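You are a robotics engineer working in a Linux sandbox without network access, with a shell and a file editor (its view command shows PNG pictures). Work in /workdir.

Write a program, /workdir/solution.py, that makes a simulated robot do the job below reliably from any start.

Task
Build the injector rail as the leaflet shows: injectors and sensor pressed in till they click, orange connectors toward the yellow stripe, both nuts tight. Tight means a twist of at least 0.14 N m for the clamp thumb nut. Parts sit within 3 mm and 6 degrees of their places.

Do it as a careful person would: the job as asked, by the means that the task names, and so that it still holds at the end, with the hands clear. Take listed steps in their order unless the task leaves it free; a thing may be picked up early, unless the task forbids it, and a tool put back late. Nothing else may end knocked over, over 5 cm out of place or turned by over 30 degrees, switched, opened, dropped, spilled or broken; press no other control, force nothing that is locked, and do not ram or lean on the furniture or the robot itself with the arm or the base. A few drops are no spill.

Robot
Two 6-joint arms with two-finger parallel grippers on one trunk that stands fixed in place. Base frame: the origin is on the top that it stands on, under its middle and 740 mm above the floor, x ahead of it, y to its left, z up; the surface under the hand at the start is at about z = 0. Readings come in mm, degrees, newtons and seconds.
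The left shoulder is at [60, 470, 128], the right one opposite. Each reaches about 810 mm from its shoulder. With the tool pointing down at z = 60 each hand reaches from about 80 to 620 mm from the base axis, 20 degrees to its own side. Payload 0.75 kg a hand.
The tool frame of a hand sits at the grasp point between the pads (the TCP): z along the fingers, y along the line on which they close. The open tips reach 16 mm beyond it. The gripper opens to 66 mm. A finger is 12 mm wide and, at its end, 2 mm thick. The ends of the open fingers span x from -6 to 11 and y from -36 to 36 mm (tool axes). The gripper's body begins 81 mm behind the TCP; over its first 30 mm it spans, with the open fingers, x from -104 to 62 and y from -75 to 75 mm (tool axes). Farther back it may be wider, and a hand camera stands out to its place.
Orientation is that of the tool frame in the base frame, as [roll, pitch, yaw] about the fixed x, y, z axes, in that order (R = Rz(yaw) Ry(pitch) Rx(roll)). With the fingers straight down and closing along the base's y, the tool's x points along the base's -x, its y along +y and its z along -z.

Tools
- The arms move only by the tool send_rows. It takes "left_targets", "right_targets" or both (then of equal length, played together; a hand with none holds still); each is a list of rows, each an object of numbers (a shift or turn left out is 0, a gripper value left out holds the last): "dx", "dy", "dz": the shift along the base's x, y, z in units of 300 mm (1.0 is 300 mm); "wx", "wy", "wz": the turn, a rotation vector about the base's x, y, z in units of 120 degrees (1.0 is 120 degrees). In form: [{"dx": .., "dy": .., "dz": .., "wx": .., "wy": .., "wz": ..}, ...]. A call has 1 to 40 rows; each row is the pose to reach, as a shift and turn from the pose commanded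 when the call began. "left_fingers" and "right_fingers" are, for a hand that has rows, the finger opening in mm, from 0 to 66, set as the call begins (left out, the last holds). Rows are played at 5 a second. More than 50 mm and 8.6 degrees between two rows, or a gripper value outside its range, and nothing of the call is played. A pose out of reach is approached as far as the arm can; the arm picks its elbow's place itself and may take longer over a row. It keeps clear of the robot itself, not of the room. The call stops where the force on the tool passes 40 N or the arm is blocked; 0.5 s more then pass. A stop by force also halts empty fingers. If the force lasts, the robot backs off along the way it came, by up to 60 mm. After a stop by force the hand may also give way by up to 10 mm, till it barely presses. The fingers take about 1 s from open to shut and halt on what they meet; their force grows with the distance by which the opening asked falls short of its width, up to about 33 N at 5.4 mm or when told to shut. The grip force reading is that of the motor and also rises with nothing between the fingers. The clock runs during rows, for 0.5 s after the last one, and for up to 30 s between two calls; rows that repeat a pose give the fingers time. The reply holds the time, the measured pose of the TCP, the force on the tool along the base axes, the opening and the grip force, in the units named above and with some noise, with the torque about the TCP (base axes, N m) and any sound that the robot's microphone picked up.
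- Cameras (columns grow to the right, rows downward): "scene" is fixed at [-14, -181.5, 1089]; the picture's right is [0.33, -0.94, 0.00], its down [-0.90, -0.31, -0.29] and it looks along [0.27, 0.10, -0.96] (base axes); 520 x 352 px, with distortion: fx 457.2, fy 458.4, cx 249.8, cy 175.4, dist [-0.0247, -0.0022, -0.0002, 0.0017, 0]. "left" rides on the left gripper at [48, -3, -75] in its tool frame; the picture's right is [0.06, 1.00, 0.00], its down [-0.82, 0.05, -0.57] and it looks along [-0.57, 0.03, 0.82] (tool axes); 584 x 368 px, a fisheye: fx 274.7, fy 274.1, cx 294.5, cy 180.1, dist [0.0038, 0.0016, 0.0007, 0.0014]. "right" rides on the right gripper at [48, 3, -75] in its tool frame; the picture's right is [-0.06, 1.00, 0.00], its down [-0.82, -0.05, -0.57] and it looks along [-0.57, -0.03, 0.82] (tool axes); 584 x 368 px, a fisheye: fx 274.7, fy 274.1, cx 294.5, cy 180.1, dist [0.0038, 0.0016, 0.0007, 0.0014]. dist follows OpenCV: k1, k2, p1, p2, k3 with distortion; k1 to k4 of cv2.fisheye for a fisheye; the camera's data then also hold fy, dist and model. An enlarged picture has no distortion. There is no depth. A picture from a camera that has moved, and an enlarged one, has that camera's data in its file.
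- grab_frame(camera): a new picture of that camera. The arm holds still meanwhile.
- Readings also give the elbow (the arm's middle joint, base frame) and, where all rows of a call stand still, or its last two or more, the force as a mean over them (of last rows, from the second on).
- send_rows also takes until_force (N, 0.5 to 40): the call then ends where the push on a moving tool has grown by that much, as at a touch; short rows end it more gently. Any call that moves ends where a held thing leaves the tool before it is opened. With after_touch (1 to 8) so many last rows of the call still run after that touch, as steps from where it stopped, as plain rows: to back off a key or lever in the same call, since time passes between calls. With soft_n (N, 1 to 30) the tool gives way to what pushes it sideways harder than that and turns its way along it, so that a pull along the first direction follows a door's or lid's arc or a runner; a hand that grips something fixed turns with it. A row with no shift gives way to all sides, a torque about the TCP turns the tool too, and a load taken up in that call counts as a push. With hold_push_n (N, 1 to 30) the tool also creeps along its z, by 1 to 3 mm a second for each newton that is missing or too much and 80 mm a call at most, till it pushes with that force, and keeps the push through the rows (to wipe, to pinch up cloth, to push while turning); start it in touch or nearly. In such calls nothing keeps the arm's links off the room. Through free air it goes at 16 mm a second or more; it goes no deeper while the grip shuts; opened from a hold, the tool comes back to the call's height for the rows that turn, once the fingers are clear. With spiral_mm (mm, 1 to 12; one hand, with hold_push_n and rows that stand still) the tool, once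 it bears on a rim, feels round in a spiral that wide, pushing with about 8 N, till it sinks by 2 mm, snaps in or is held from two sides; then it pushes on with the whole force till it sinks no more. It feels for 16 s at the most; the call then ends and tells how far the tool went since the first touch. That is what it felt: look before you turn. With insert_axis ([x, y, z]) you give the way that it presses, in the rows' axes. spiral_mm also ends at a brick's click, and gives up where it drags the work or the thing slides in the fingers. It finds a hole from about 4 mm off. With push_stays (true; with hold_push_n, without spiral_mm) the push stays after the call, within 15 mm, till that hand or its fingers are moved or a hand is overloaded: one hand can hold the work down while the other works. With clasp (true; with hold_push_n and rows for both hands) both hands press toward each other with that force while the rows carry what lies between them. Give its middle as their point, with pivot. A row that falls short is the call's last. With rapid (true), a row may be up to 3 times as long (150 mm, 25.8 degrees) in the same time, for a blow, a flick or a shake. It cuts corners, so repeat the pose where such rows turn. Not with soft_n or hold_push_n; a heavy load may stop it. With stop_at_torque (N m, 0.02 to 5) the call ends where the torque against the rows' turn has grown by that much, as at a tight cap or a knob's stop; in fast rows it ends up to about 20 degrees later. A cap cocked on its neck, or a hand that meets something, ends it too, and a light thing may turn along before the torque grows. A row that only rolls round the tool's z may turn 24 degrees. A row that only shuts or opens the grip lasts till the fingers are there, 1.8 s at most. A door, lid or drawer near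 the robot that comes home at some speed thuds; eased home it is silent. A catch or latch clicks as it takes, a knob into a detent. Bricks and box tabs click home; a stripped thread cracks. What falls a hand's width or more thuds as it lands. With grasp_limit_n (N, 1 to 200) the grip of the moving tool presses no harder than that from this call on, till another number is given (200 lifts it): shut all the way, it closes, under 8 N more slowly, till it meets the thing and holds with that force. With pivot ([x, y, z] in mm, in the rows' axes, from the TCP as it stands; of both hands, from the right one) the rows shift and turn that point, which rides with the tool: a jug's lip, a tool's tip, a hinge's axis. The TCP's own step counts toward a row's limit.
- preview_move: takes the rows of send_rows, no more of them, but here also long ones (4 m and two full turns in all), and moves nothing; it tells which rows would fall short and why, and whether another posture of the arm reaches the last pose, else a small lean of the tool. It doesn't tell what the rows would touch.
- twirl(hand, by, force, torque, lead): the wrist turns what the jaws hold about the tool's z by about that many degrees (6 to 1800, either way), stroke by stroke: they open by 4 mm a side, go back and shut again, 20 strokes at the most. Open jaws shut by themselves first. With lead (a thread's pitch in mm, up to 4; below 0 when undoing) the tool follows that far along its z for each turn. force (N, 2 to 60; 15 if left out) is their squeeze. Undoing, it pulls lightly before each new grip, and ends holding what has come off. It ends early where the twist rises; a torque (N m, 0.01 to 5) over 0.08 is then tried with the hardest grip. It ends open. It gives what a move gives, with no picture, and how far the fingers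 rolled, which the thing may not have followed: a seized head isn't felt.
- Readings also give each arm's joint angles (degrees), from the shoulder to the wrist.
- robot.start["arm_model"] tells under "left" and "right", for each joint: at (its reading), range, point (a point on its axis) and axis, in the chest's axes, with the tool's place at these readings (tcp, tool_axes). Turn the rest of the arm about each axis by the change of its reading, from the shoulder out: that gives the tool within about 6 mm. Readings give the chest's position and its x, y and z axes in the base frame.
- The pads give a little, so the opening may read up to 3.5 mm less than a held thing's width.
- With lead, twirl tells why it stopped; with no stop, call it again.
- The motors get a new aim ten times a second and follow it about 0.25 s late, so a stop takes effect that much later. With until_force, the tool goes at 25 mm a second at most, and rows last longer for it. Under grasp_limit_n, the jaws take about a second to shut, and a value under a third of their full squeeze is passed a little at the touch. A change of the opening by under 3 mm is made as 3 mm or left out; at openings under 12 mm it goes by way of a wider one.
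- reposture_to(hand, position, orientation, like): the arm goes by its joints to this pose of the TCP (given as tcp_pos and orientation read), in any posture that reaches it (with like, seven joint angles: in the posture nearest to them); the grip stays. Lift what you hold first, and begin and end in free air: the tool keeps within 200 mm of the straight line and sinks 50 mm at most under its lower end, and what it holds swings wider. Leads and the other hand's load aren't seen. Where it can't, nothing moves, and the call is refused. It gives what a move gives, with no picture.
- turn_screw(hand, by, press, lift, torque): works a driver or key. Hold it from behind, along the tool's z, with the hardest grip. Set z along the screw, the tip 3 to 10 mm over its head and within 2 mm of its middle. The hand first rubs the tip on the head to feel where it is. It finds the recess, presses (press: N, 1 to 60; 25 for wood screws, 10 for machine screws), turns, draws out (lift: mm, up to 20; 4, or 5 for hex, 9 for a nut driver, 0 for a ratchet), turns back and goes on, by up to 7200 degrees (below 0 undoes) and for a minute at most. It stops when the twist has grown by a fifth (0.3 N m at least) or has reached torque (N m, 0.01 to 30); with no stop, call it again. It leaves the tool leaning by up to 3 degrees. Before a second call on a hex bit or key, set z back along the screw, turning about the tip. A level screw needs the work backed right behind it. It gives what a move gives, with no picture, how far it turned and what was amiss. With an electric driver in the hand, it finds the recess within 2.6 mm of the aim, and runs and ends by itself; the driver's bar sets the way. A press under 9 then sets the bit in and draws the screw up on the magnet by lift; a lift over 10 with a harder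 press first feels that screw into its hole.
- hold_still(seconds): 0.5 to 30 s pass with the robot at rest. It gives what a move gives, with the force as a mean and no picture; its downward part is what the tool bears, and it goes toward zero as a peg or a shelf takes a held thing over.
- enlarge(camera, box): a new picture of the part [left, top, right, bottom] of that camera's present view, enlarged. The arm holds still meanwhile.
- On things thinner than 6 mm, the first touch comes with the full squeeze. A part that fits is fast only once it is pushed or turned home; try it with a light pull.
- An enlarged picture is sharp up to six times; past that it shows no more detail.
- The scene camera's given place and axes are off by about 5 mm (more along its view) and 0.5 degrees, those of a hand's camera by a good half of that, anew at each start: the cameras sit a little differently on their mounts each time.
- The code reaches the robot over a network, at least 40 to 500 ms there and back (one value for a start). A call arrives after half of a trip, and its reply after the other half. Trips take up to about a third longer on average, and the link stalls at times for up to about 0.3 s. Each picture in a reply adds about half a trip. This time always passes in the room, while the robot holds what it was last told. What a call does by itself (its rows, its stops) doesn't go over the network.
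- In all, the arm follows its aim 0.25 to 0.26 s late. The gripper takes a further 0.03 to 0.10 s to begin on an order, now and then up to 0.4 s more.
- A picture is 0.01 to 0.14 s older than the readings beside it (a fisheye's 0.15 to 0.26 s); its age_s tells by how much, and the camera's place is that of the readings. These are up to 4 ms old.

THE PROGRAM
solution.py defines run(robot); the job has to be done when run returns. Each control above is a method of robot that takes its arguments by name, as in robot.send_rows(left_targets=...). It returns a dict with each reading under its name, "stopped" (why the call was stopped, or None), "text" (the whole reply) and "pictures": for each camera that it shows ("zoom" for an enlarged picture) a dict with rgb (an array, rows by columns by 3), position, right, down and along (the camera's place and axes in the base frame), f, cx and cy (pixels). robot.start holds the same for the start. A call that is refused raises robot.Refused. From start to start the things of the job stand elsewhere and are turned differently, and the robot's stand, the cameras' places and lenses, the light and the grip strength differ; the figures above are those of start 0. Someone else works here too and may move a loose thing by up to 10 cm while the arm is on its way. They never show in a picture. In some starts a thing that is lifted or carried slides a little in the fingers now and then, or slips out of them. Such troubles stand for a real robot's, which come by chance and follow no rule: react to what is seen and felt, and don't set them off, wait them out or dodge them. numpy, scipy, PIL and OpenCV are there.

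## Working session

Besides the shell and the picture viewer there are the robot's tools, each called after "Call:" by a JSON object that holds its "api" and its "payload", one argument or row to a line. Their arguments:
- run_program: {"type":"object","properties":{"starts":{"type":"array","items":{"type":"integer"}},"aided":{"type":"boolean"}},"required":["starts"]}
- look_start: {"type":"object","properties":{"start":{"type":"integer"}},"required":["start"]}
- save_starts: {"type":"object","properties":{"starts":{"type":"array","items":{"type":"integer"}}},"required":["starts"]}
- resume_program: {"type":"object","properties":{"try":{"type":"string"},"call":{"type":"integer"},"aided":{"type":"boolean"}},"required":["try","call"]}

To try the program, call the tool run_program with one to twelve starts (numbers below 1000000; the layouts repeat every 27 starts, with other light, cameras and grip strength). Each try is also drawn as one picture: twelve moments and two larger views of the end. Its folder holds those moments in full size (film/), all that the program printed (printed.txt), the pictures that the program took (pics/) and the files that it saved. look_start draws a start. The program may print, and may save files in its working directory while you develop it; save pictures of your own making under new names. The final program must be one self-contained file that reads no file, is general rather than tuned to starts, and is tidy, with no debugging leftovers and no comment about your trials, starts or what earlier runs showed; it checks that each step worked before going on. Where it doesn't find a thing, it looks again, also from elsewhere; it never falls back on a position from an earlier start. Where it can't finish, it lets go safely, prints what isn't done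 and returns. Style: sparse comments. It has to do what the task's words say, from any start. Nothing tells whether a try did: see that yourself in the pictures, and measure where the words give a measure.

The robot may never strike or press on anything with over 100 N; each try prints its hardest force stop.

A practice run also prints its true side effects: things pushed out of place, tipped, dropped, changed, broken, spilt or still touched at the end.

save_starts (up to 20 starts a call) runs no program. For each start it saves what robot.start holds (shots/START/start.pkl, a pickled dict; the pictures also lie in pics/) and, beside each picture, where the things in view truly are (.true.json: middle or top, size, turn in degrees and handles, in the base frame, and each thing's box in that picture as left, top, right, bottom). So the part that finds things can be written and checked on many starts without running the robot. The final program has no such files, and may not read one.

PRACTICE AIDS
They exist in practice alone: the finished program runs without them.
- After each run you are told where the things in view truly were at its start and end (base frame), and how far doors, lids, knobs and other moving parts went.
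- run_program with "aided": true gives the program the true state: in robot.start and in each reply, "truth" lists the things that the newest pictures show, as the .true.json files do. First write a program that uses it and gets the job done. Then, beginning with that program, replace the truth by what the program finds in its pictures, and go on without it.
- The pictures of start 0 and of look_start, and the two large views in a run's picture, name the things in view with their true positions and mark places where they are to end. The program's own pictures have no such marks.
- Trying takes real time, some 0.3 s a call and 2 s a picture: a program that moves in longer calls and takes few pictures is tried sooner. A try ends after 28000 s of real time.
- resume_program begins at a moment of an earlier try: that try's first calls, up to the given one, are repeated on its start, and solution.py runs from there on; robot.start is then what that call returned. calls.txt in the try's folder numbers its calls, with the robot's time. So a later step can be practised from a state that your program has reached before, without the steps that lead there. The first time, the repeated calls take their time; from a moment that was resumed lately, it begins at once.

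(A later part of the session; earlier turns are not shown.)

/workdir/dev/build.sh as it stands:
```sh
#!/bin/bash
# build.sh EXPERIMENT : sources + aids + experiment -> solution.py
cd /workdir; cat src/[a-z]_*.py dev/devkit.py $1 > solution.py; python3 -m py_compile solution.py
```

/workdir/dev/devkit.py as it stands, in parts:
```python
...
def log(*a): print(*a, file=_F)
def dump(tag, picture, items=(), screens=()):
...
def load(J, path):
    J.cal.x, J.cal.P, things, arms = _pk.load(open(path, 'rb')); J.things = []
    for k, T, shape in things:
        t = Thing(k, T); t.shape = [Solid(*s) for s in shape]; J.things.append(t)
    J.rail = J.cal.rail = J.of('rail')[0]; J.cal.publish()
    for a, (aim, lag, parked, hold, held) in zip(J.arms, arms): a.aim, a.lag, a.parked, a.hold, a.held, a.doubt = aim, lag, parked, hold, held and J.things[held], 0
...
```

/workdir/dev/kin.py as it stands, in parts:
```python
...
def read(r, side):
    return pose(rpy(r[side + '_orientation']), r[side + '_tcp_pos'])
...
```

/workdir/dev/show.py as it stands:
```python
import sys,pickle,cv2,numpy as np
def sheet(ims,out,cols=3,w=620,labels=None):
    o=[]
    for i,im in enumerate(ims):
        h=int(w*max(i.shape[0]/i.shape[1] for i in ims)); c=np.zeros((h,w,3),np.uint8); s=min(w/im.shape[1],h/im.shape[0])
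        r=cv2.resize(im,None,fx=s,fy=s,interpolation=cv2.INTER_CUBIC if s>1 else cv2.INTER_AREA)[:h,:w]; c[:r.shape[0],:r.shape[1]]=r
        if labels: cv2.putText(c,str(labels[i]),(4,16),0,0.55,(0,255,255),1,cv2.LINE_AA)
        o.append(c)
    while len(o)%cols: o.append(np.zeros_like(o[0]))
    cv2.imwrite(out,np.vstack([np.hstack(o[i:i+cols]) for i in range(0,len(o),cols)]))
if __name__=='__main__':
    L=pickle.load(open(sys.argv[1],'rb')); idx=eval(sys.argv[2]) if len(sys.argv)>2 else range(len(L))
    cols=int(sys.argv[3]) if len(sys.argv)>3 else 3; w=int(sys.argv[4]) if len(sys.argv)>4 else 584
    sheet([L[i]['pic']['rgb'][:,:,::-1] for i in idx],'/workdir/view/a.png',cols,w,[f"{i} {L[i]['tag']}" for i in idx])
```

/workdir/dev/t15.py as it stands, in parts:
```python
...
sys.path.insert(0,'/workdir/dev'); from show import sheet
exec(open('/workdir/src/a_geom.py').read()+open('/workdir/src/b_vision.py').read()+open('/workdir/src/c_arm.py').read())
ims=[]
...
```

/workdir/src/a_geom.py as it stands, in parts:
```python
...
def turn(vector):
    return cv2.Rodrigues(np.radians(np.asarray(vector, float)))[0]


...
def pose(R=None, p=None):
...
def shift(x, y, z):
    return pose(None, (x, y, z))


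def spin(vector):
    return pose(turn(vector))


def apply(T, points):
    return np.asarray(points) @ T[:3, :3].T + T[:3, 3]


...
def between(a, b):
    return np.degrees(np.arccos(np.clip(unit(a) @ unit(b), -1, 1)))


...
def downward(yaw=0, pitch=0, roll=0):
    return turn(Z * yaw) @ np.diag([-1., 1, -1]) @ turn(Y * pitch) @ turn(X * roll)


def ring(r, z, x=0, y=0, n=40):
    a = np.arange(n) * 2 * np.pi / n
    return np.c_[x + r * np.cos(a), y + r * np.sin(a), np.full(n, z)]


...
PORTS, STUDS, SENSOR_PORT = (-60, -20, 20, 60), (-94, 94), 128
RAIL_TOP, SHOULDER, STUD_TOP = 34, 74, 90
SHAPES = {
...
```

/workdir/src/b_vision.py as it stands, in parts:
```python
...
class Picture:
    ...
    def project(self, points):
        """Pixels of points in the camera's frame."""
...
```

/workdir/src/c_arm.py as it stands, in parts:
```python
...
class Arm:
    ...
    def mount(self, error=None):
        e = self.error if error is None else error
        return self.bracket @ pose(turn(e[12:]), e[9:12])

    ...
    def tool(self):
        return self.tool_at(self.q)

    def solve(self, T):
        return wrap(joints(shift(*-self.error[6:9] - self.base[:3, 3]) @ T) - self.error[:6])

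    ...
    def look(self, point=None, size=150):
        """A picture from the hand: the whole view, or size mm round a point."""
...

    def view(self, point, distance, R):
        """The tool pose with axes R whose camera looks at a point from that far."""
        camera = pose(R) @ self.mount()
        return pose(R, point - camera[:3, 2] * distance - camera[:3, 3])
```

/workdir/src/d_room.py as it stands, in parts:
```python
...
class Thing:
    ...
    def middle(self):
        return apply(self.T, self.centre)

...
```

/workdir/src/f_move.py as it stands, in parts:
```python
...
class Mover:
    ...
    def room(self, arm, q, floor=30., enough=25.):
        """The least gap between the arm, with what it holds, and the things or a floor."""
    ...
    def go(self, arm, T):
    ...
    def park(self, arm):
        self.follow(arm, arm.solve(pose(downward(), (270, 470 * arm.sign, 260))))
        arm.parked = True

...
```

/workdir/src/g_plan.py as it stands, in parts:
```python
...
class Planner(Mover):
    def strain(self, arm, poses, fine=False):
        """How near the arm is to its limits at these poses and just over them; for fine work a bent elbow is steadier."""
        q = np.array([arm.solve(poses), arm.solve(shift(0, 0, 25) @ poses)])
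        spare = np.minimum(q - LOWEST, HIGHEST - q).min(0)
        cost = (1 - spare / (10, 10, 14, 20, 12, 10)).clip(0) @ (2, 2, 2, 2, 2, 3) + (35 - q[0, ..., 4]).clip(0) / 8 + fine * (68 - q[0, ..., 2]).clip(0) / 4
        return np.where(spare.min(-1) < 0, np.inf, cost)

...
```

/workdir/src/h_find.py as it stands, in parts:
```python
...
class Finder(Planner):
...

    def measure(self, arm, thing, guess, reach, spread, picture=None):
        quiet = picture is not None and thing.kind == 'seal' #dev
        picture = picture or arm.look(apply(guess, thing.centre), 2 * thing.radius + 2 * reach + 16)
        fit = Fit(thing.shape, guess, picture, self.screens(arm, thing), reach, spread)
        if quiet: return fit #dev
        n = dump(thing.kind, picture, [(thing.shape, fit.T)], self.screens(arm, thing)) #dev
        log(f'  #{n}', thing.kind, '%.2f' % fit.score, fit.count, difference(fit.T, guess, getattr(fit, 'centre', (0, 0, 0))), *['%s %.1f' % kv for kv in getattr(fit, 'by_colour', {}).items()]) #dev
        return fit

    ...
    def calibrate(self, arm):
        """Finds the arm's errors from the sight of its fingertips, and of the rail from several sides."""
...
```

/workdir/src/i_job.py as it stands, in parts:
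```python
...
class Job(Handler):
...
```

View /workdir/view/a.png

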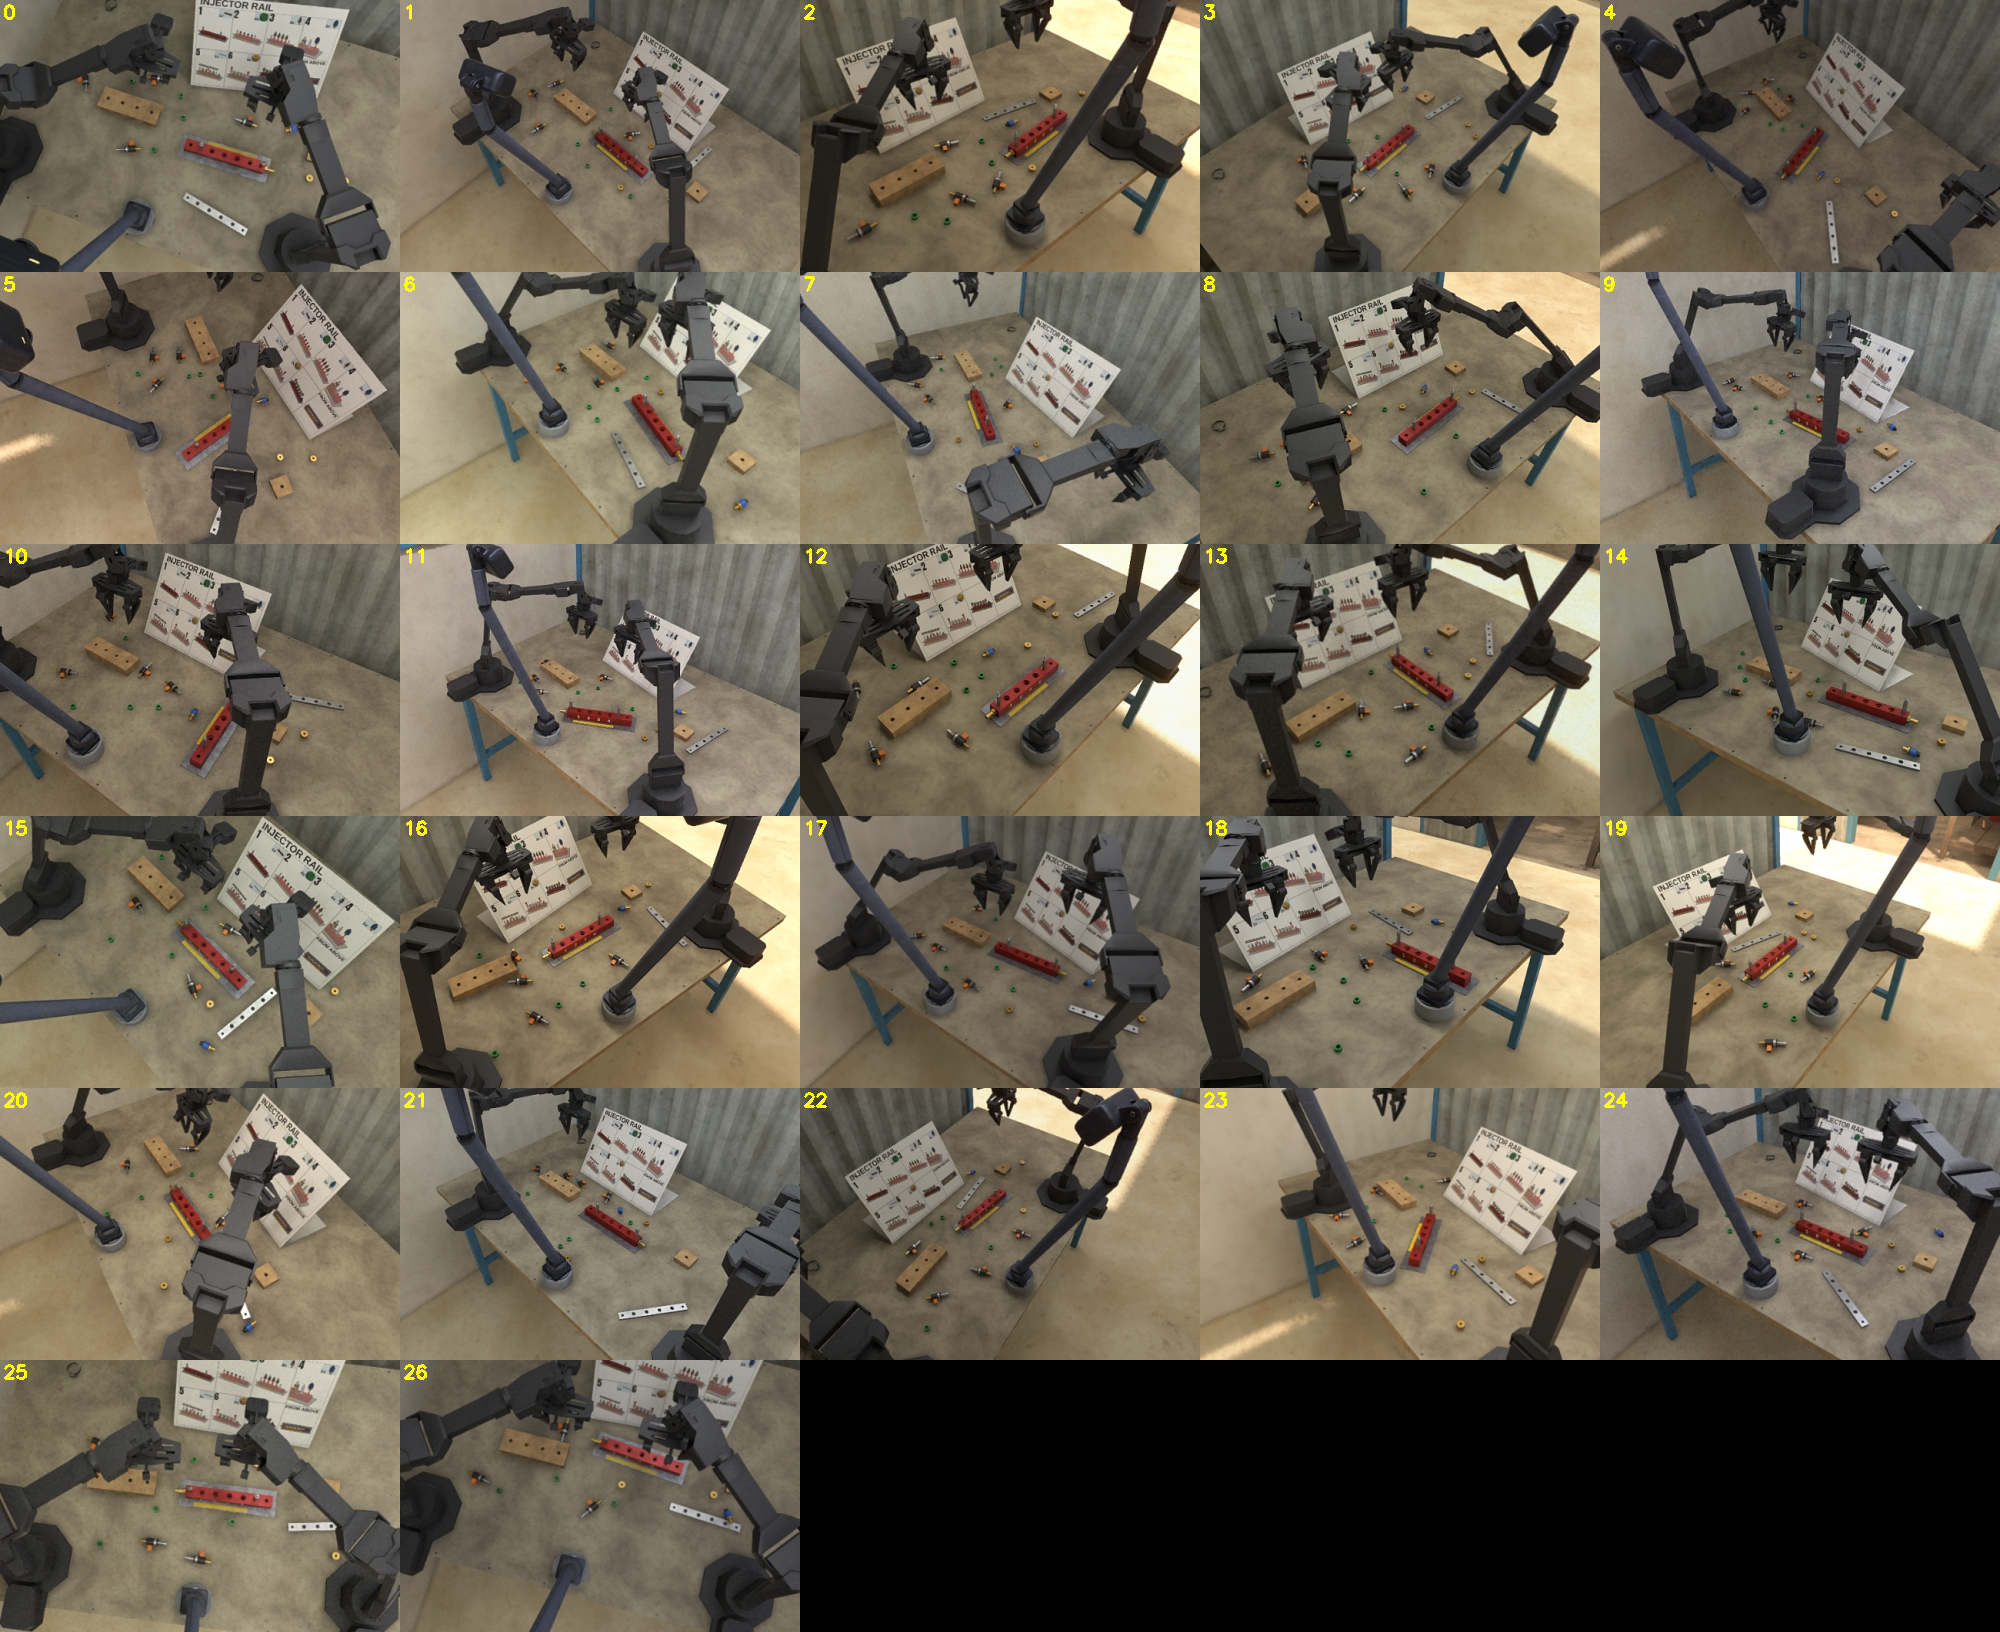

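```bash
cd /workdir; python3 - <<'EOF'
import re
def sub(f,a,b):
    s=open(f).read(); assert a in s,(f,a); open(f,'w').write(s.replace(a,b,1))
sub('src/a_geom.py','RAIL_TOP, SHOULDER, STUD_TOP = 34, 74, 90','RAIL_TOP, SHOULDER, STUD_TOP = 34, 75, 90')
sub('src/c_arm.py','''    def view(self, point, distance, R):
        """The tool pose with axes R whose camera looks at a point from that far."""
        camera = pose(R) @ self.mount()
''','''    def view(self, point, distance, R, above=0):
        """The tool pose with axes R whose camera sees a point from that far, so many degrees above the picture's middle."""
        camera = pose(R) @ self.mount() @ spin(X * above)
''')
sub('src/h_find.py','''    def measure(self''','''    def overlook(self, arm, point, distance, lowest):
        """Takes the camera to where it looks down on a point, clear of the fingers; false if it cannot."""
        options = []
        for yaw, pitch, roll in itertools.product(range(0, 360, 20), range(-25, 66, 10), (0, -20, 20)):
            T = arm.view(point, distance, downward(yaw, pitch, roll), 15)
            T = shift(0, 0, max(0, lowest - T[2, 3])) @ T
            slant = between(apply(T, arm.mount()[:3, 3]) - point, Z)
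            options.append((self.strain(arm, T) + (slant / 15) ** 2 + norm(arm.solve(T) - arm.q) / 90, T))
        for cost, T in sorted(options, key=lambda o: o[0])[:40]:
            if cost < np.inf and self.room(arm, arm.solve(T)) >= 25:
                self.go(arm, T)
                return True
        return False

    def measure(self''')
EOF
cat > dev/x6.py <<'EOF'
def run(robot):
    J = Job(robot); out = []
    def keep(tag, p, r=None):
        out.append(dict(tag=tag, data=p.data, pose=p.pose, given=p.given)); dump(tag, p)
    for c in ('left', 'right'): keep('start', Picture(robot.start['pictures'][c]))
    for a in J.arms: J.park(a)
    r = robot.grab_frame(camera='scene'); keep('scene', Picture(r['pictures']['scene'])); truth = [robot.start['truth'], r['truth']]
    for a in J.arms:
        J.calibrate(a)
        for x, y in ((110, 110), (290, 110), (460, 130), (460, 380), (280, 380), (100, 330)):
            ok = J.overlook(a, np.array([x, y * a.sign, 0.]), 400, 300)
            log(x, y, ok, a.q, a.tool[:3, 3])
            keep('wide', a.look()); truth.append(robot.grab_frame(camera=a.side)['truth'])
    _pk.dump(dict(pictures=out, truth=truth, rail=J.rail.T), open('survey.pkl', 'wb'))
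EOF
dev/build.sh dev/x6.py
```

```text
(no output)
```

Call:
{"api": "run_program", "payload": {
  "starts": [16,26,4],
  "aided": true
}}

```text
start 16: the program ran to its end; ended at 106 s after 66 calls; force stops 0; side effects: none; picture: runs/039_start16/film.png
truly, at the start (base frame, mm): injector rail body middle [282.0, -62.0, 45.0], turned -89.0 degrees; injector seal middle [424.0, 249.0, 6.0], turned -60.0 degrees; injector seal middle [88.0, 353.0, 6.0], turned -138.0 degrees; injector seal middle [112.0, 135.0, 6.0], turned 45.0 degrees; injector seal middle [131.0, 35.0, 6.0], turned -155.0 degrees; clamp bar middle [157.0, -348.0, 4.0], turned 173.0 degrees; gas injector middle [254.0, 184.0, 10.0], turned -33.0 degrees; gas injector middle [308.0, 164.0, 44.0], turned -71.0 degrees; gas injector middle [108.0, 214.0, 10.0], turned 115.0 degrees; gas injector middle [131.0, -102.0, 10.0], turned 105.0 degrees; clamp thumb nut middle [365.0, -41.0, 8.0], turned 92.0 degrees; clamp thumb nut middle [355.0, -441.0, 8.0], turned 97.0 degrees; pressure sensor middle [310.0, -279.0, 11.0], turned 66.0 degrees; sensor block middle [360.0, -360.0, 10.0], turned -90.0 degrees; injector block middle [326.0, 273.0, 16.0], turned -96.0 degrees; leaflet middle [549.0, -42.0, 133.0], turned -79.0 degrees
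truly, at the end (base frame, mm): injector rail body middle [282.0, -62.0, 45.0], turned -89.0 degrees; injector seal middle [424.0, 249.0, 6.0], turned -60.0 degrees; injector seal middle [88.0, 353.0, 6.0], turned -138.0 degrees; injector seal middle [112.0, 135.0, 6.0], turned 45.0 degrees; injector seal middle [131.0, 35.0, 6.0], turned -155.0 degrees; clamp bar middle [157.0, -348.0, 4.0], turned 173.0 degrees; gas injector middle [254.0, 184.0, 10.0], turned -33.0 degrees; gas injector middle [308.0, 164.0, 44.0], turned -71.0 degrees; gas injector middle [108.0, 214.0, 10.0], turned 115.0 degrees; gas injector middle [131.0, -102.0, 10.0], turned 105.0 degrees; clamp thumb nut middle [365.0, -41.0, 8.0], turned 92.0 degrees; clamp thumb nut middle [355.0, -441.0, 8.0], turned 97.0 degrees; pressure sensor middle [310.0, -279.0, 11.0], turned 66.0 degrees; injector block middle [326.0, 273.0, 16.0], turned -96.0 degrees; sensor block middle [360.0, -360.0, 10.0], turned -90.0 degrees

start 26: the program ran to its end; ended at 103 s after 66 calls; force stops 0; side effects: none; picture: runs/039_start26/film.png
truly, at the start (base frame, mm): injector rail body middle [372.0, -108.0, 45.0], turned -95.0 degrees; injector seal middle [244.0, 113.0, 6.0], turned 108.0 degrees; injector seal middle [215.0, -71.0, 6.0], turned -164.0 degrees; injector seal middle [165.0, 270.0, 6.0], turned 88.0 degrees; injector seal middle [445.0, 309.0, 6.0], turned -91.0 degrees; clamp bar middle [243.0, -339.0, 4.0], turned -93.0 degrees; gas injector middle [187.0, -5.0, 10.0], turned 55.0 degrees; gas injector middle [465.0, 139.0, 10.0], turned 130.0 degrees; gas injector middle [181.0, 340.0, 10.0], turned 168.0 degrees; gas injector middle [395.0, 137.0, 10.0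], turned 91.0 degrees; clamp thumb nut middle [274.0, -80.0, 8.0], turned -119.0 degrees; clamp thumb nut middle [313.0, -348.0, 8.0], turned 59.0 degrees; pressure sensor middle [262.0, -402.0, 15.0], turned -34.0 degrees; injector block middle [315.0, 200.0, 16.0], turned -90.0 degrees; leaflet middle [567.0, -136.0, 133.0], turned -86.0 degrees; sensor block middle [360.0, -410.0, 10.0], turned -90.0 degrees
truly, at the end (base frame, mm): injector rail body middle [372.0, -108.0, 45.0], turned -95.0 degrees; injector seal middle [244.0, 113.0, 6.0], turned 108.0 degrees; injector seal middle [215.0, -71.0, 6.0], turned -164.0 degrees; injector seal middle [165.0, 270.0, 6.0], turned 88.0 degrees; injector seal middle [445.0, 309.0, 6.0], turned -91.0 degrees; clamp bar middle [243.0, -339.0, 4.0], turned -93.0 degrees; gas injector middle [187.0, -5.0, 10.0], turned 55.0 degrees; gas injector middle [465.0, 139.0, 10.0], turned 130.0 degrees; gas injector middle [181.0, 340.0, 10.0], turned 168.0 degrees; gas injector middle [395.0, 137.0, 10.0], turned 91.0 degrees; clamp thumb nut middle [274.0, -80.0, 8.0], turned -119.0 degrees; clamp thumb nut middle [313.0, -348.0, 8.0], turned 59.0 degrees; pressure sensor middle [262.0, -402.0, 15.0], turned -34.0 degrees; injector block middle [315.0, 200.0, 16.0], turned -90.0 degrees; sensor block middle [360.0, -410.0, 10.0], turned -90.0 degrees

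start 4: the program ran to its end; ended at 107 s after 66 calls; force stops 0; side effects: none; picture: runs/039_start4/film.png
truly, at the start (base frame, mm): injector rail body middle [260.0, 49.0, 45.0], turned 18.0 degrees; injector seal middle [396.0, 424.0, 6.0], turned -167.0 degrees; injector seal middle [349.0, 169.0, 6.0], turned 44.0 degrees; injector seal middle [238.0, 261.0, 6.0], turned -125.0 degrees; injector seal middle [267.0, 205.0, 6.0], turned -165.0 degrees; clamp bar middle [147.0, -258.0, 4.0], turned -125.0 degrees; gas injector middle [262.0, 493.0, 10.0], turned 62.0 degrees; gas injector middle [400.0, 327.0, 10.0], turned 176.0 degrees; gas injector middle [185.0, 397.0, 10.0], turned 103.0 degrees; gas injector middle [380.0, 503.0, 10.0], turned -113.0 degrees; clamp thumb nut middle [286.0, -129.0, 8.0], turned -21.0 degrees; clamp thumb nut middle [361.0, -347.0, 8.0], turned 131.0 degrees; pressure sensor middle [248.0, -75.0, 11.0], turned 16.0 degrees; sensor block middle [360.0, -260.0, 10.0], turned -90.0 degrees; injector block middle [315.0, 350.0, 16.0], turned -90.0 degrees; leaflet middle [583.0, 133.0, 133.0], turned -96.0 degrees
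truly, at the end (base frame, mm): injector rail body middle [260.0, 49.0, 45.0], turned 18.0 degrees; injector seal middle [396.0, 424.0, 6.0], turned -167.0 degrees; injector seal middle [349.0, 169.0, 6.0], turned 44.0 degrees; injector seal middle [238.0, 261.0, 6.0], turned -125.0 degrees; injector seal middle [267.0, 205.0, 6.0], turned -165.0 degrees; clamp bar middle [147.0, -258.0, 4.0], turned -125.0 degrees; gas injector middle [262.0, 493.0, 10.0], turned 62.0 degrees; gas injector middle [400.0, 327.0, 10.0], turned 176.0 degrees; gas injector middle [185.0, 397.0, 10.0], turned 103.0 degrees; gas injector middle [380.0, 503.0, 10.0], turned -113.0 degrees; clamp thumb nut middle [286.0, -129.0, 8.0], turned -21.0 degrees; clamp thumb nut middle [361.0, -347.0, 8.0], turned 131.0 degrees; pressure sensor middle [248.0, -75.0, 11.0], turned 16.0 degrees; injector block middle [315.0, 350.0, 16.0], turned -90.0 degrees; sensor block middle [360.0, -260.0, 10.0], turned -90.0 degrees
```

```bash
cd /workdir/dev; grep -v '#' ../runs/039_start16/out.txt | cut -c1-150; python3 - <<'EOF'
import pickle
from show import sheet
ims=[]
for r in (16,26):
    d=pickle.load(open(f'/workdir/runs/039_start{r}/survey.pkl','rb'))
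    ims+=[p['data']['rgb'][:,:,::-1].copy() for p in d['pictures'][2:]][:(13 if r==16 else 11)]
sheet(ims,'/workdir/view/a.png',4,500)
EOF
```

```text
left fingers 0.71875 True [ 0.8   0.02 -0.1  -0.02  0.04 -0.15]
[ 1.05 -0.23 -0.5  -6.52  1.28 -1.91  0.27  0.27  0.34  0.83 -0.41  0.06 -0.2   0.03 -0.18] [272.01 -59.17  -0.01 -90.38]
110 110 True [-87.35  -3.99  80.29  17.29  92.17 137.53] [121.06 107.95 313.96]
290 110 True [-71.47  -4.51  83.9   25.75  83.54 132.28] [250.66 130.63 310.59]
460 130 True [-51.87  17.1   56.02  25.6   90.02 134.35] [416.18 136.97 307.51]
460 380 True [-18.26   6.76  67.12  19.24  96.83 127.36] [464.63 390.63 313.68]
280 380 True [-32.48 -24.96 100.05  21.15  98.98 113.63] [284.57 391.38 313.44]
100 330 True [-90.04 -42.08 110.08  21.21 105.33 118.06] [111.24 333.12 313.6 ]
right fingers 0.7710280373831776 True [-2.09  1.3   3.19 -0.06 -0.08  0.13]
[ 0.21  0.21 -0.03 -1.27 -0.59  4.75 -0.54 -1.49 -0.19 -2.21  1.28  3.13 -0.02 -0.18  0.12] [284.77 -52.42  -0.01 -89.09]
110 110 True [ 64.19 -13.72  92.53  21.91  87.15 120.69] [ 138.73 -143.35  309.93]
290 110 True [ 41.88  -0.3   77.86  22.42  89.36 119.33] [ 305.35 -152.28  310.52]
460 130 True [ 33.05  12.11  61.24  12.27  84.43 149.67] [ 445.17 -173.14  312.27]
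460 380 True [  8.54   6.17  66.64   9.17  94.69 145.38] [ 474.29 -379.92  314.18]
280 380 True [ 13.54 -25.53  99.37  12.21  95.99 130.63] [ 293.35 -375.37  314.31]
100 330 True [ 23.35 -59.09 117.    23.06 106.86 127.69] [ 100.2  -376.04  312.02]
```

View /workdir/view/a.png

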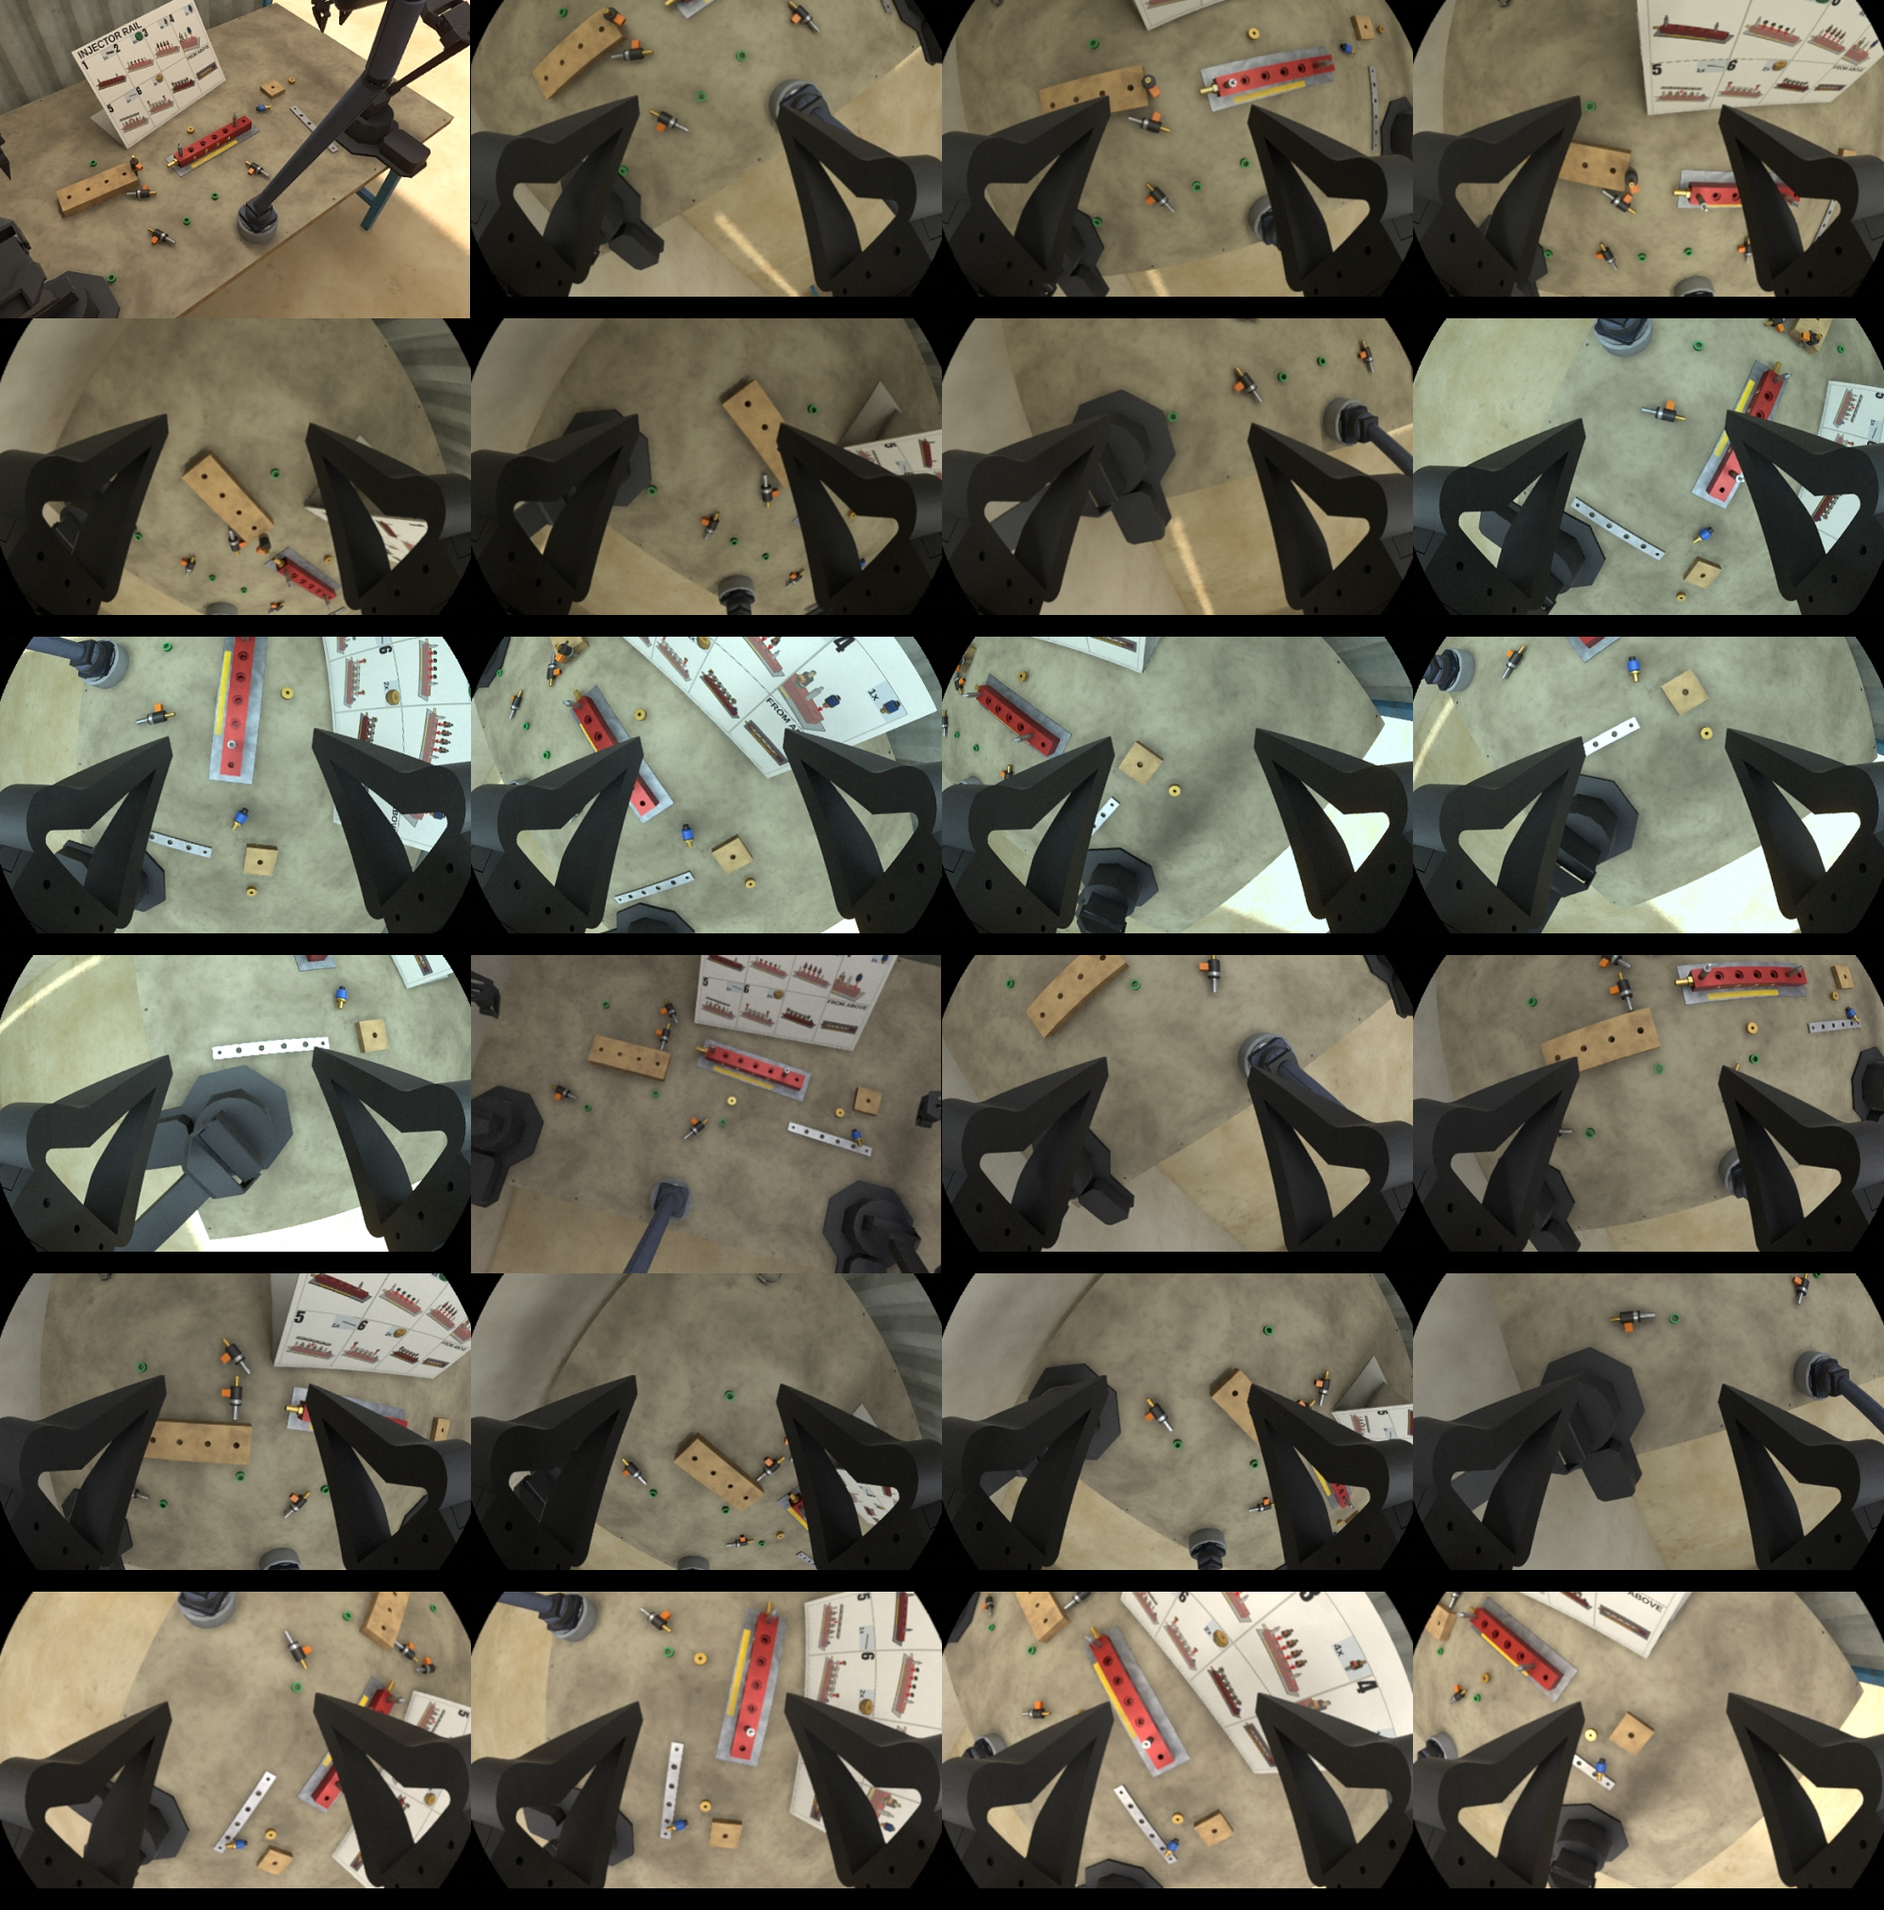

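```bash
cd /workdir/dev; cat > lib.py <<'EOF'
import glob, pickle, json, os, sys
exec(compile(''.join(open(f).read() for f in sorted(glob.glob('/workdir/src/[a-z]_*.py'))), 'src', 'exec'))
np.set_printoptions(precision=2, suppress=True, linewidth=200)
def log(*a): pass
def dump(*a): return 0
from show import sheet
def survey(path):
    d = pickle.load(open(path, 'rb')); ps = []
    for p in d['pictures']:
        P = Picture(p['data']); P.pose = p['pose']; P.tag = p['tag']; ps.append(P)
    truth = []
    for t in [t for ts in d['truth'] for t in ts]:
        if not any(u['name'] == t['name'] and norm(np.subtract(u['centre'], t['centre'])) < 5 for u in truth): truth.append(t)
    return ps, truth, d['rail']
def crop(P, p, size, out=240):
    c = apply(inv(P.pose), p); u = P.project(c)[0]; h = size / 2 * P.f / norm(c)
    M = np.array([[out / 2 / h, 0, out / 2 - u[0] * out / 2 / h], [0, out / 2 / h, out / 2 - u[1] * out / 2 / h]])
    return cv2.warpAffine(P.rgb[:, :, ::-1], M, (out, out), flags=cv2.INTER_CUBIC)
EOF
python3 - <<'EOF'
from lib import *
ims=[]
for r,p in ((16,(308,164,44)),(26,(262,-402,15))):
    ps,truth,rail=survey(f'/workdir/runs/039_start{r}/survey.pkl')
    print([t for t in truth if norm(np.subtract(t['centre'],p))<5])
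    for i in ((2,3,4,5,6,7) if r==16 else (2,9,10,11,12,14)): ims.append(crop(ps[i],np.array(p,float),140,300))
sheet(ims,'/workdir/view/a.png',6,300)
EOF
```

```text
[{'name': 'gas injector', 'centre': [308.0, 164.0, 44.0], 'size': [22.0, 36.0, 78.0], 'yaw': -71.0, 'tilt': 4, 'foot_top_z': [4.0, 84.0]}]
[{'name': 'pressure sensor', 'centre': [262.0, -402.0, 15.0], 'size': [21.0, 21.0, 46.0], 'yaw': -34.0, 'tilt': 108, 'foot_top_z': [-6.0, 35.0]}]
```

View /workdir/view/a.png

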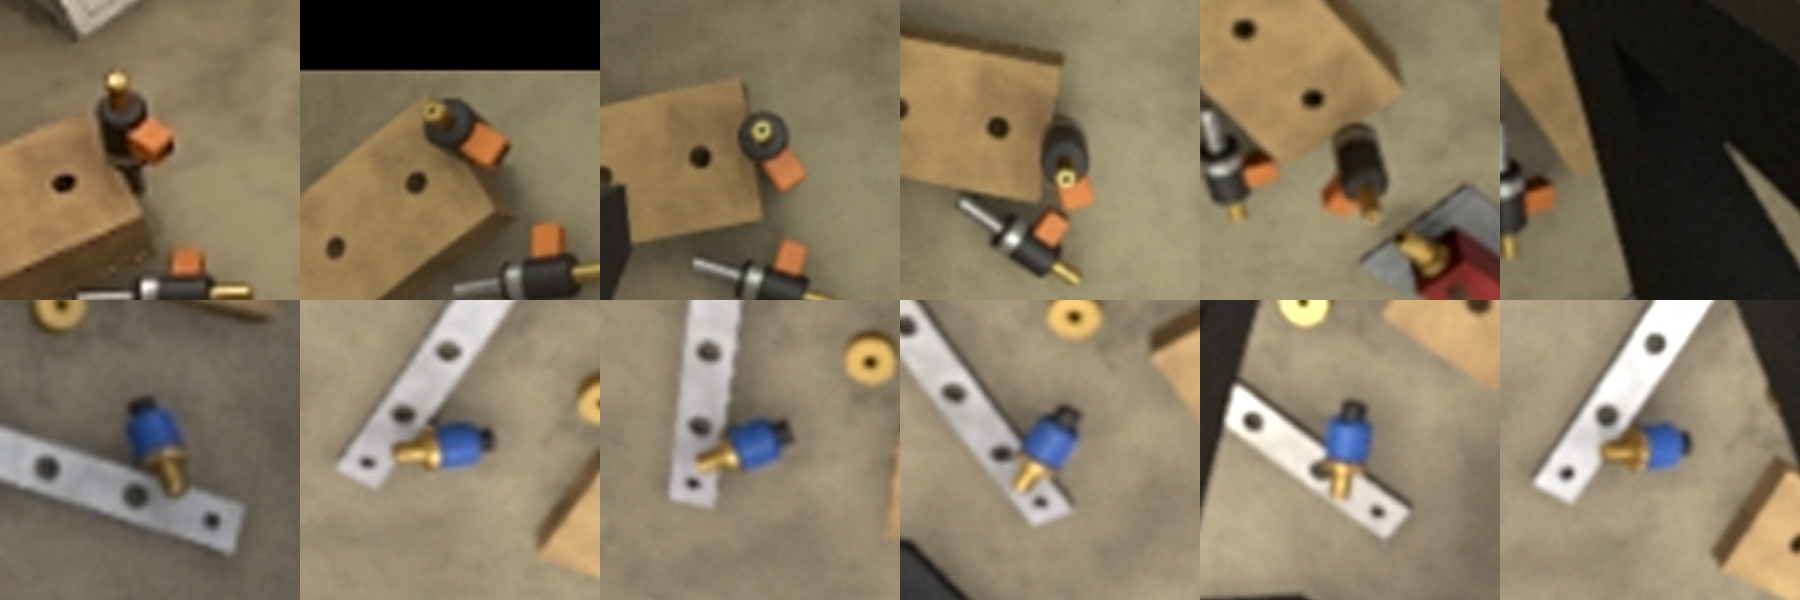

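```bash
cd /workdir/dev; cat > c1.py <<'EOF'
from lib import *
def tones(P):
    im = np.log(cv2.GaussianBlur(P.rgb.astype('f4'), (0, 0), .6) + 8)
    t = np.dstack([im[..., 0] - im[..., 1], im[..., 1] - im[..., 2], im.mean(2)])
    g = np.array(list(itertools.product(range(60, 480, 8), range(-460, 461, 8), [0])), float)
    c = apply(inv(P.pose), g); u = P.project(c).round().astype(int)
    ok = (c[:, 2] > 10) & (u >= 0).all(1) & (u < P.rgb.shape[1::-1]).all(1)
    s = t[u[ok, 1], u[ok, 0]]; s = s[s[:, 2] > np.percentile(s[:, 2], 85) - .5]
    return t - np.median(s, 0), np.median(s, 0)
if __name__ == '__main__':
    rows = {}
    for r in (16, 26, 4):
        ps, truth, rail = survey(f'/workdir/runs/039_start{r}/survey.pkl')
        rt = [t for t in truth if 'rail' in t['name']][0]
        off = rail @ inv(pose(turn(Z * rt['yaw']), np.array(rt['centre']) * (1, 1, 0)) @ shift(-12.5, 0, 0))
        for i, P in enumerate(ps[2:]):
            t, m = tones(P)
            if i in (0, 2, 8): print(r, i, m)
            if i == 0: continue
            eye = inv(P.pose)
            def add(k, pts):
                c = apply(eye, pts); u = P.project(c).round().astype(int)
                ok = (c[:, 2] > 10) & (u >= 0).all(1) & (u < P.rgb.shape[1::-1]).all(1) & (u[:, 1] < 110) & (np.abs(u[:, 0] - 292) < 220)
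                rows.setdefault(k, []).append(t[u[ok, 1], u[ok, 0]])
            add('red', apply(rail, [(x, y, 34) for x in range(-70, 80, 10) for y in (-13, 13)]))
            add('yellow', apply(rail, [(x, -31, 4) for x in range(-70, 80, 10)]))
            add('plate', apply(rail, [(x, y, 4) for x in (155,) for y in range(-30, 30, 5)]))
            add('table', np.array(list(itertools.product(range(60, 420, 30), range(-360, 361, 30), [0])), float))
            for T in truth:
                F = off @ pose(turn(Z * T['yaw']), np.array(T['centre']) * (1, 1, 0)); n = T['name']
                if 'seal' in n: add('green', apply(F, ring(6.5, 9, n=8)))
                if 'nut' in n: add('brass', apply(F, ring(6.5, 15, n=8)))
                if 'bar' in n: add('steel', apply(F, [(x, 0, 8) for x in (-78, -40, 0, 40, 78)]))
                if 'injector block' in n: add('wood', apply(F, [(x, y, 32) for x in range(-80, 81, 20) for y in (-20, 20)]))
                if 'pressure' in n: add('blue', apply(F, [(5, 0, 15), (8, 0, 15)]))
                if 'gas' in n:
                    p = np.array([apply(F, (x, y, 12)) for x in range(-20, 21, 2) for y in range(-20, 21, 2)]); add('inj', p)
                    s = rows['inj'].pop()
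                    if len(s) > 400: rows.setdefault('orange', []).append(s[np.argsort(-s[:, 0])[:25]]); rows.setdefault('black', []).append(s[np.argsort(s[:, 2])[:40]])
                if 'leaflet' in n: add('white', apply(F @ shift(0, -96.5, 0), [(x, 134 * h, 265 * h) for x in range(-190, 191, 20) for h in (.05, .15, .4, .6)]))
    for k, v in rows.items():
        if v: v = np.vstack(v); print(k.ljust(7), len(v), *['%s %s' % (a, np.percentile(v[:, j], (10, 30, 50, 70, 90))) for j, a in enumerate('uvL')])
EOF
python3 c1.py
```

```text
16 0 [0.12 0.24 4.87]
16 2 [0.07 0.24 4.79]
16 8 [-0.07  0.14  5.08]
26 0 [0.07 0.15 4.7 ]
26 2 [0.05 0.17 4.85]
26 8 [0.09 0.19 4.98]
4 0 [0.1  0.17 4.5 ]
4 2 [0.12 0.18 4.74]
4 8 [0.09 0.15 4.77]
red     260 u [0.47 0.77 0.87 0.92 0.97] v [-0.18 -0.13 -0.09 -0.07 -0.01] L [-0.64 -0.58 -0.5  -0.29 -0.  ]
yellow  125 u [0.06 0.07 0.08 0.09 0.18] v [0.05 0.65 0.74 0.85 1.  ] L [-0.06 -0.02  0.02  0.06  0.15]
plate   93 u [-0.08 -0.08 -0.07 -0.03  0.72] v [-0.19 -0.18 -0.17 -0.15 -0.12] L [-0.48 -0.34 -0.06  0.03  0.14]
table   2170 u [-0.02 -0.01 -0.    0.01  0.11] v [-0.04 -0.01  0.    0.01  0.03] L [-0.26 -0.05  0.01  0.05  0.11]
green   229 u [-0.74 -0.58 -0.49 -0.31 -0.03] v [0.02 0.18 0.26 0.3  0.44] L [-0.92 -0.57 -0.37 -0.25 -0.13]
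steel   12 u [-0.09 -0.09 -0.09 -0.08 -0.07] v [-0.19 -0.15 -0.15 -0.14 -0.14] L [0.24 0.34 0.44 0.46 0.54]
orange  600 u [0.38 0.44 0.47 0.5  0.53] v [0.28 0.44 0.58 0.66 0.75] L [-0.78 -0.49 -0.27 -0.19 -0.05]
black   960 u [-0.03 -0.    0.03  0.1   0.29] v [-0.11 -0.06 -0.02  0.07  0.24] L [-1.28 -1.16 -1.09 -1.01 -0.89]
brass   94 u [-0.01  0.06  0.11  0.13  0.15] v [-0.01  0.3   0.36  0.4   0.43] L [-0.22 -0.12  0.05  0.18  0.41]
blue    10 u [-0.39 -0.39 -0.38 -0.35  0.  ] v [-0.66 -0.65 -0.6  -0.58 -0.02] L [-0.14 -0.1  -0.08 -0.07 -0.01]
wood    114 u [0.11 0.11 0.11 0.12 0.13] v [0.15 0.16 0.16 0.17 0.18] L [-0.03  0.01  0.04  0.06  0.09]
white   392 u [-0.06 -0.05 -0.05 -0.04  0.05] v [-0.12 -0.11 -0.11 -0.1  -0.08] L [-0.12  0.26  0.33  0.36  0.4 ]
```

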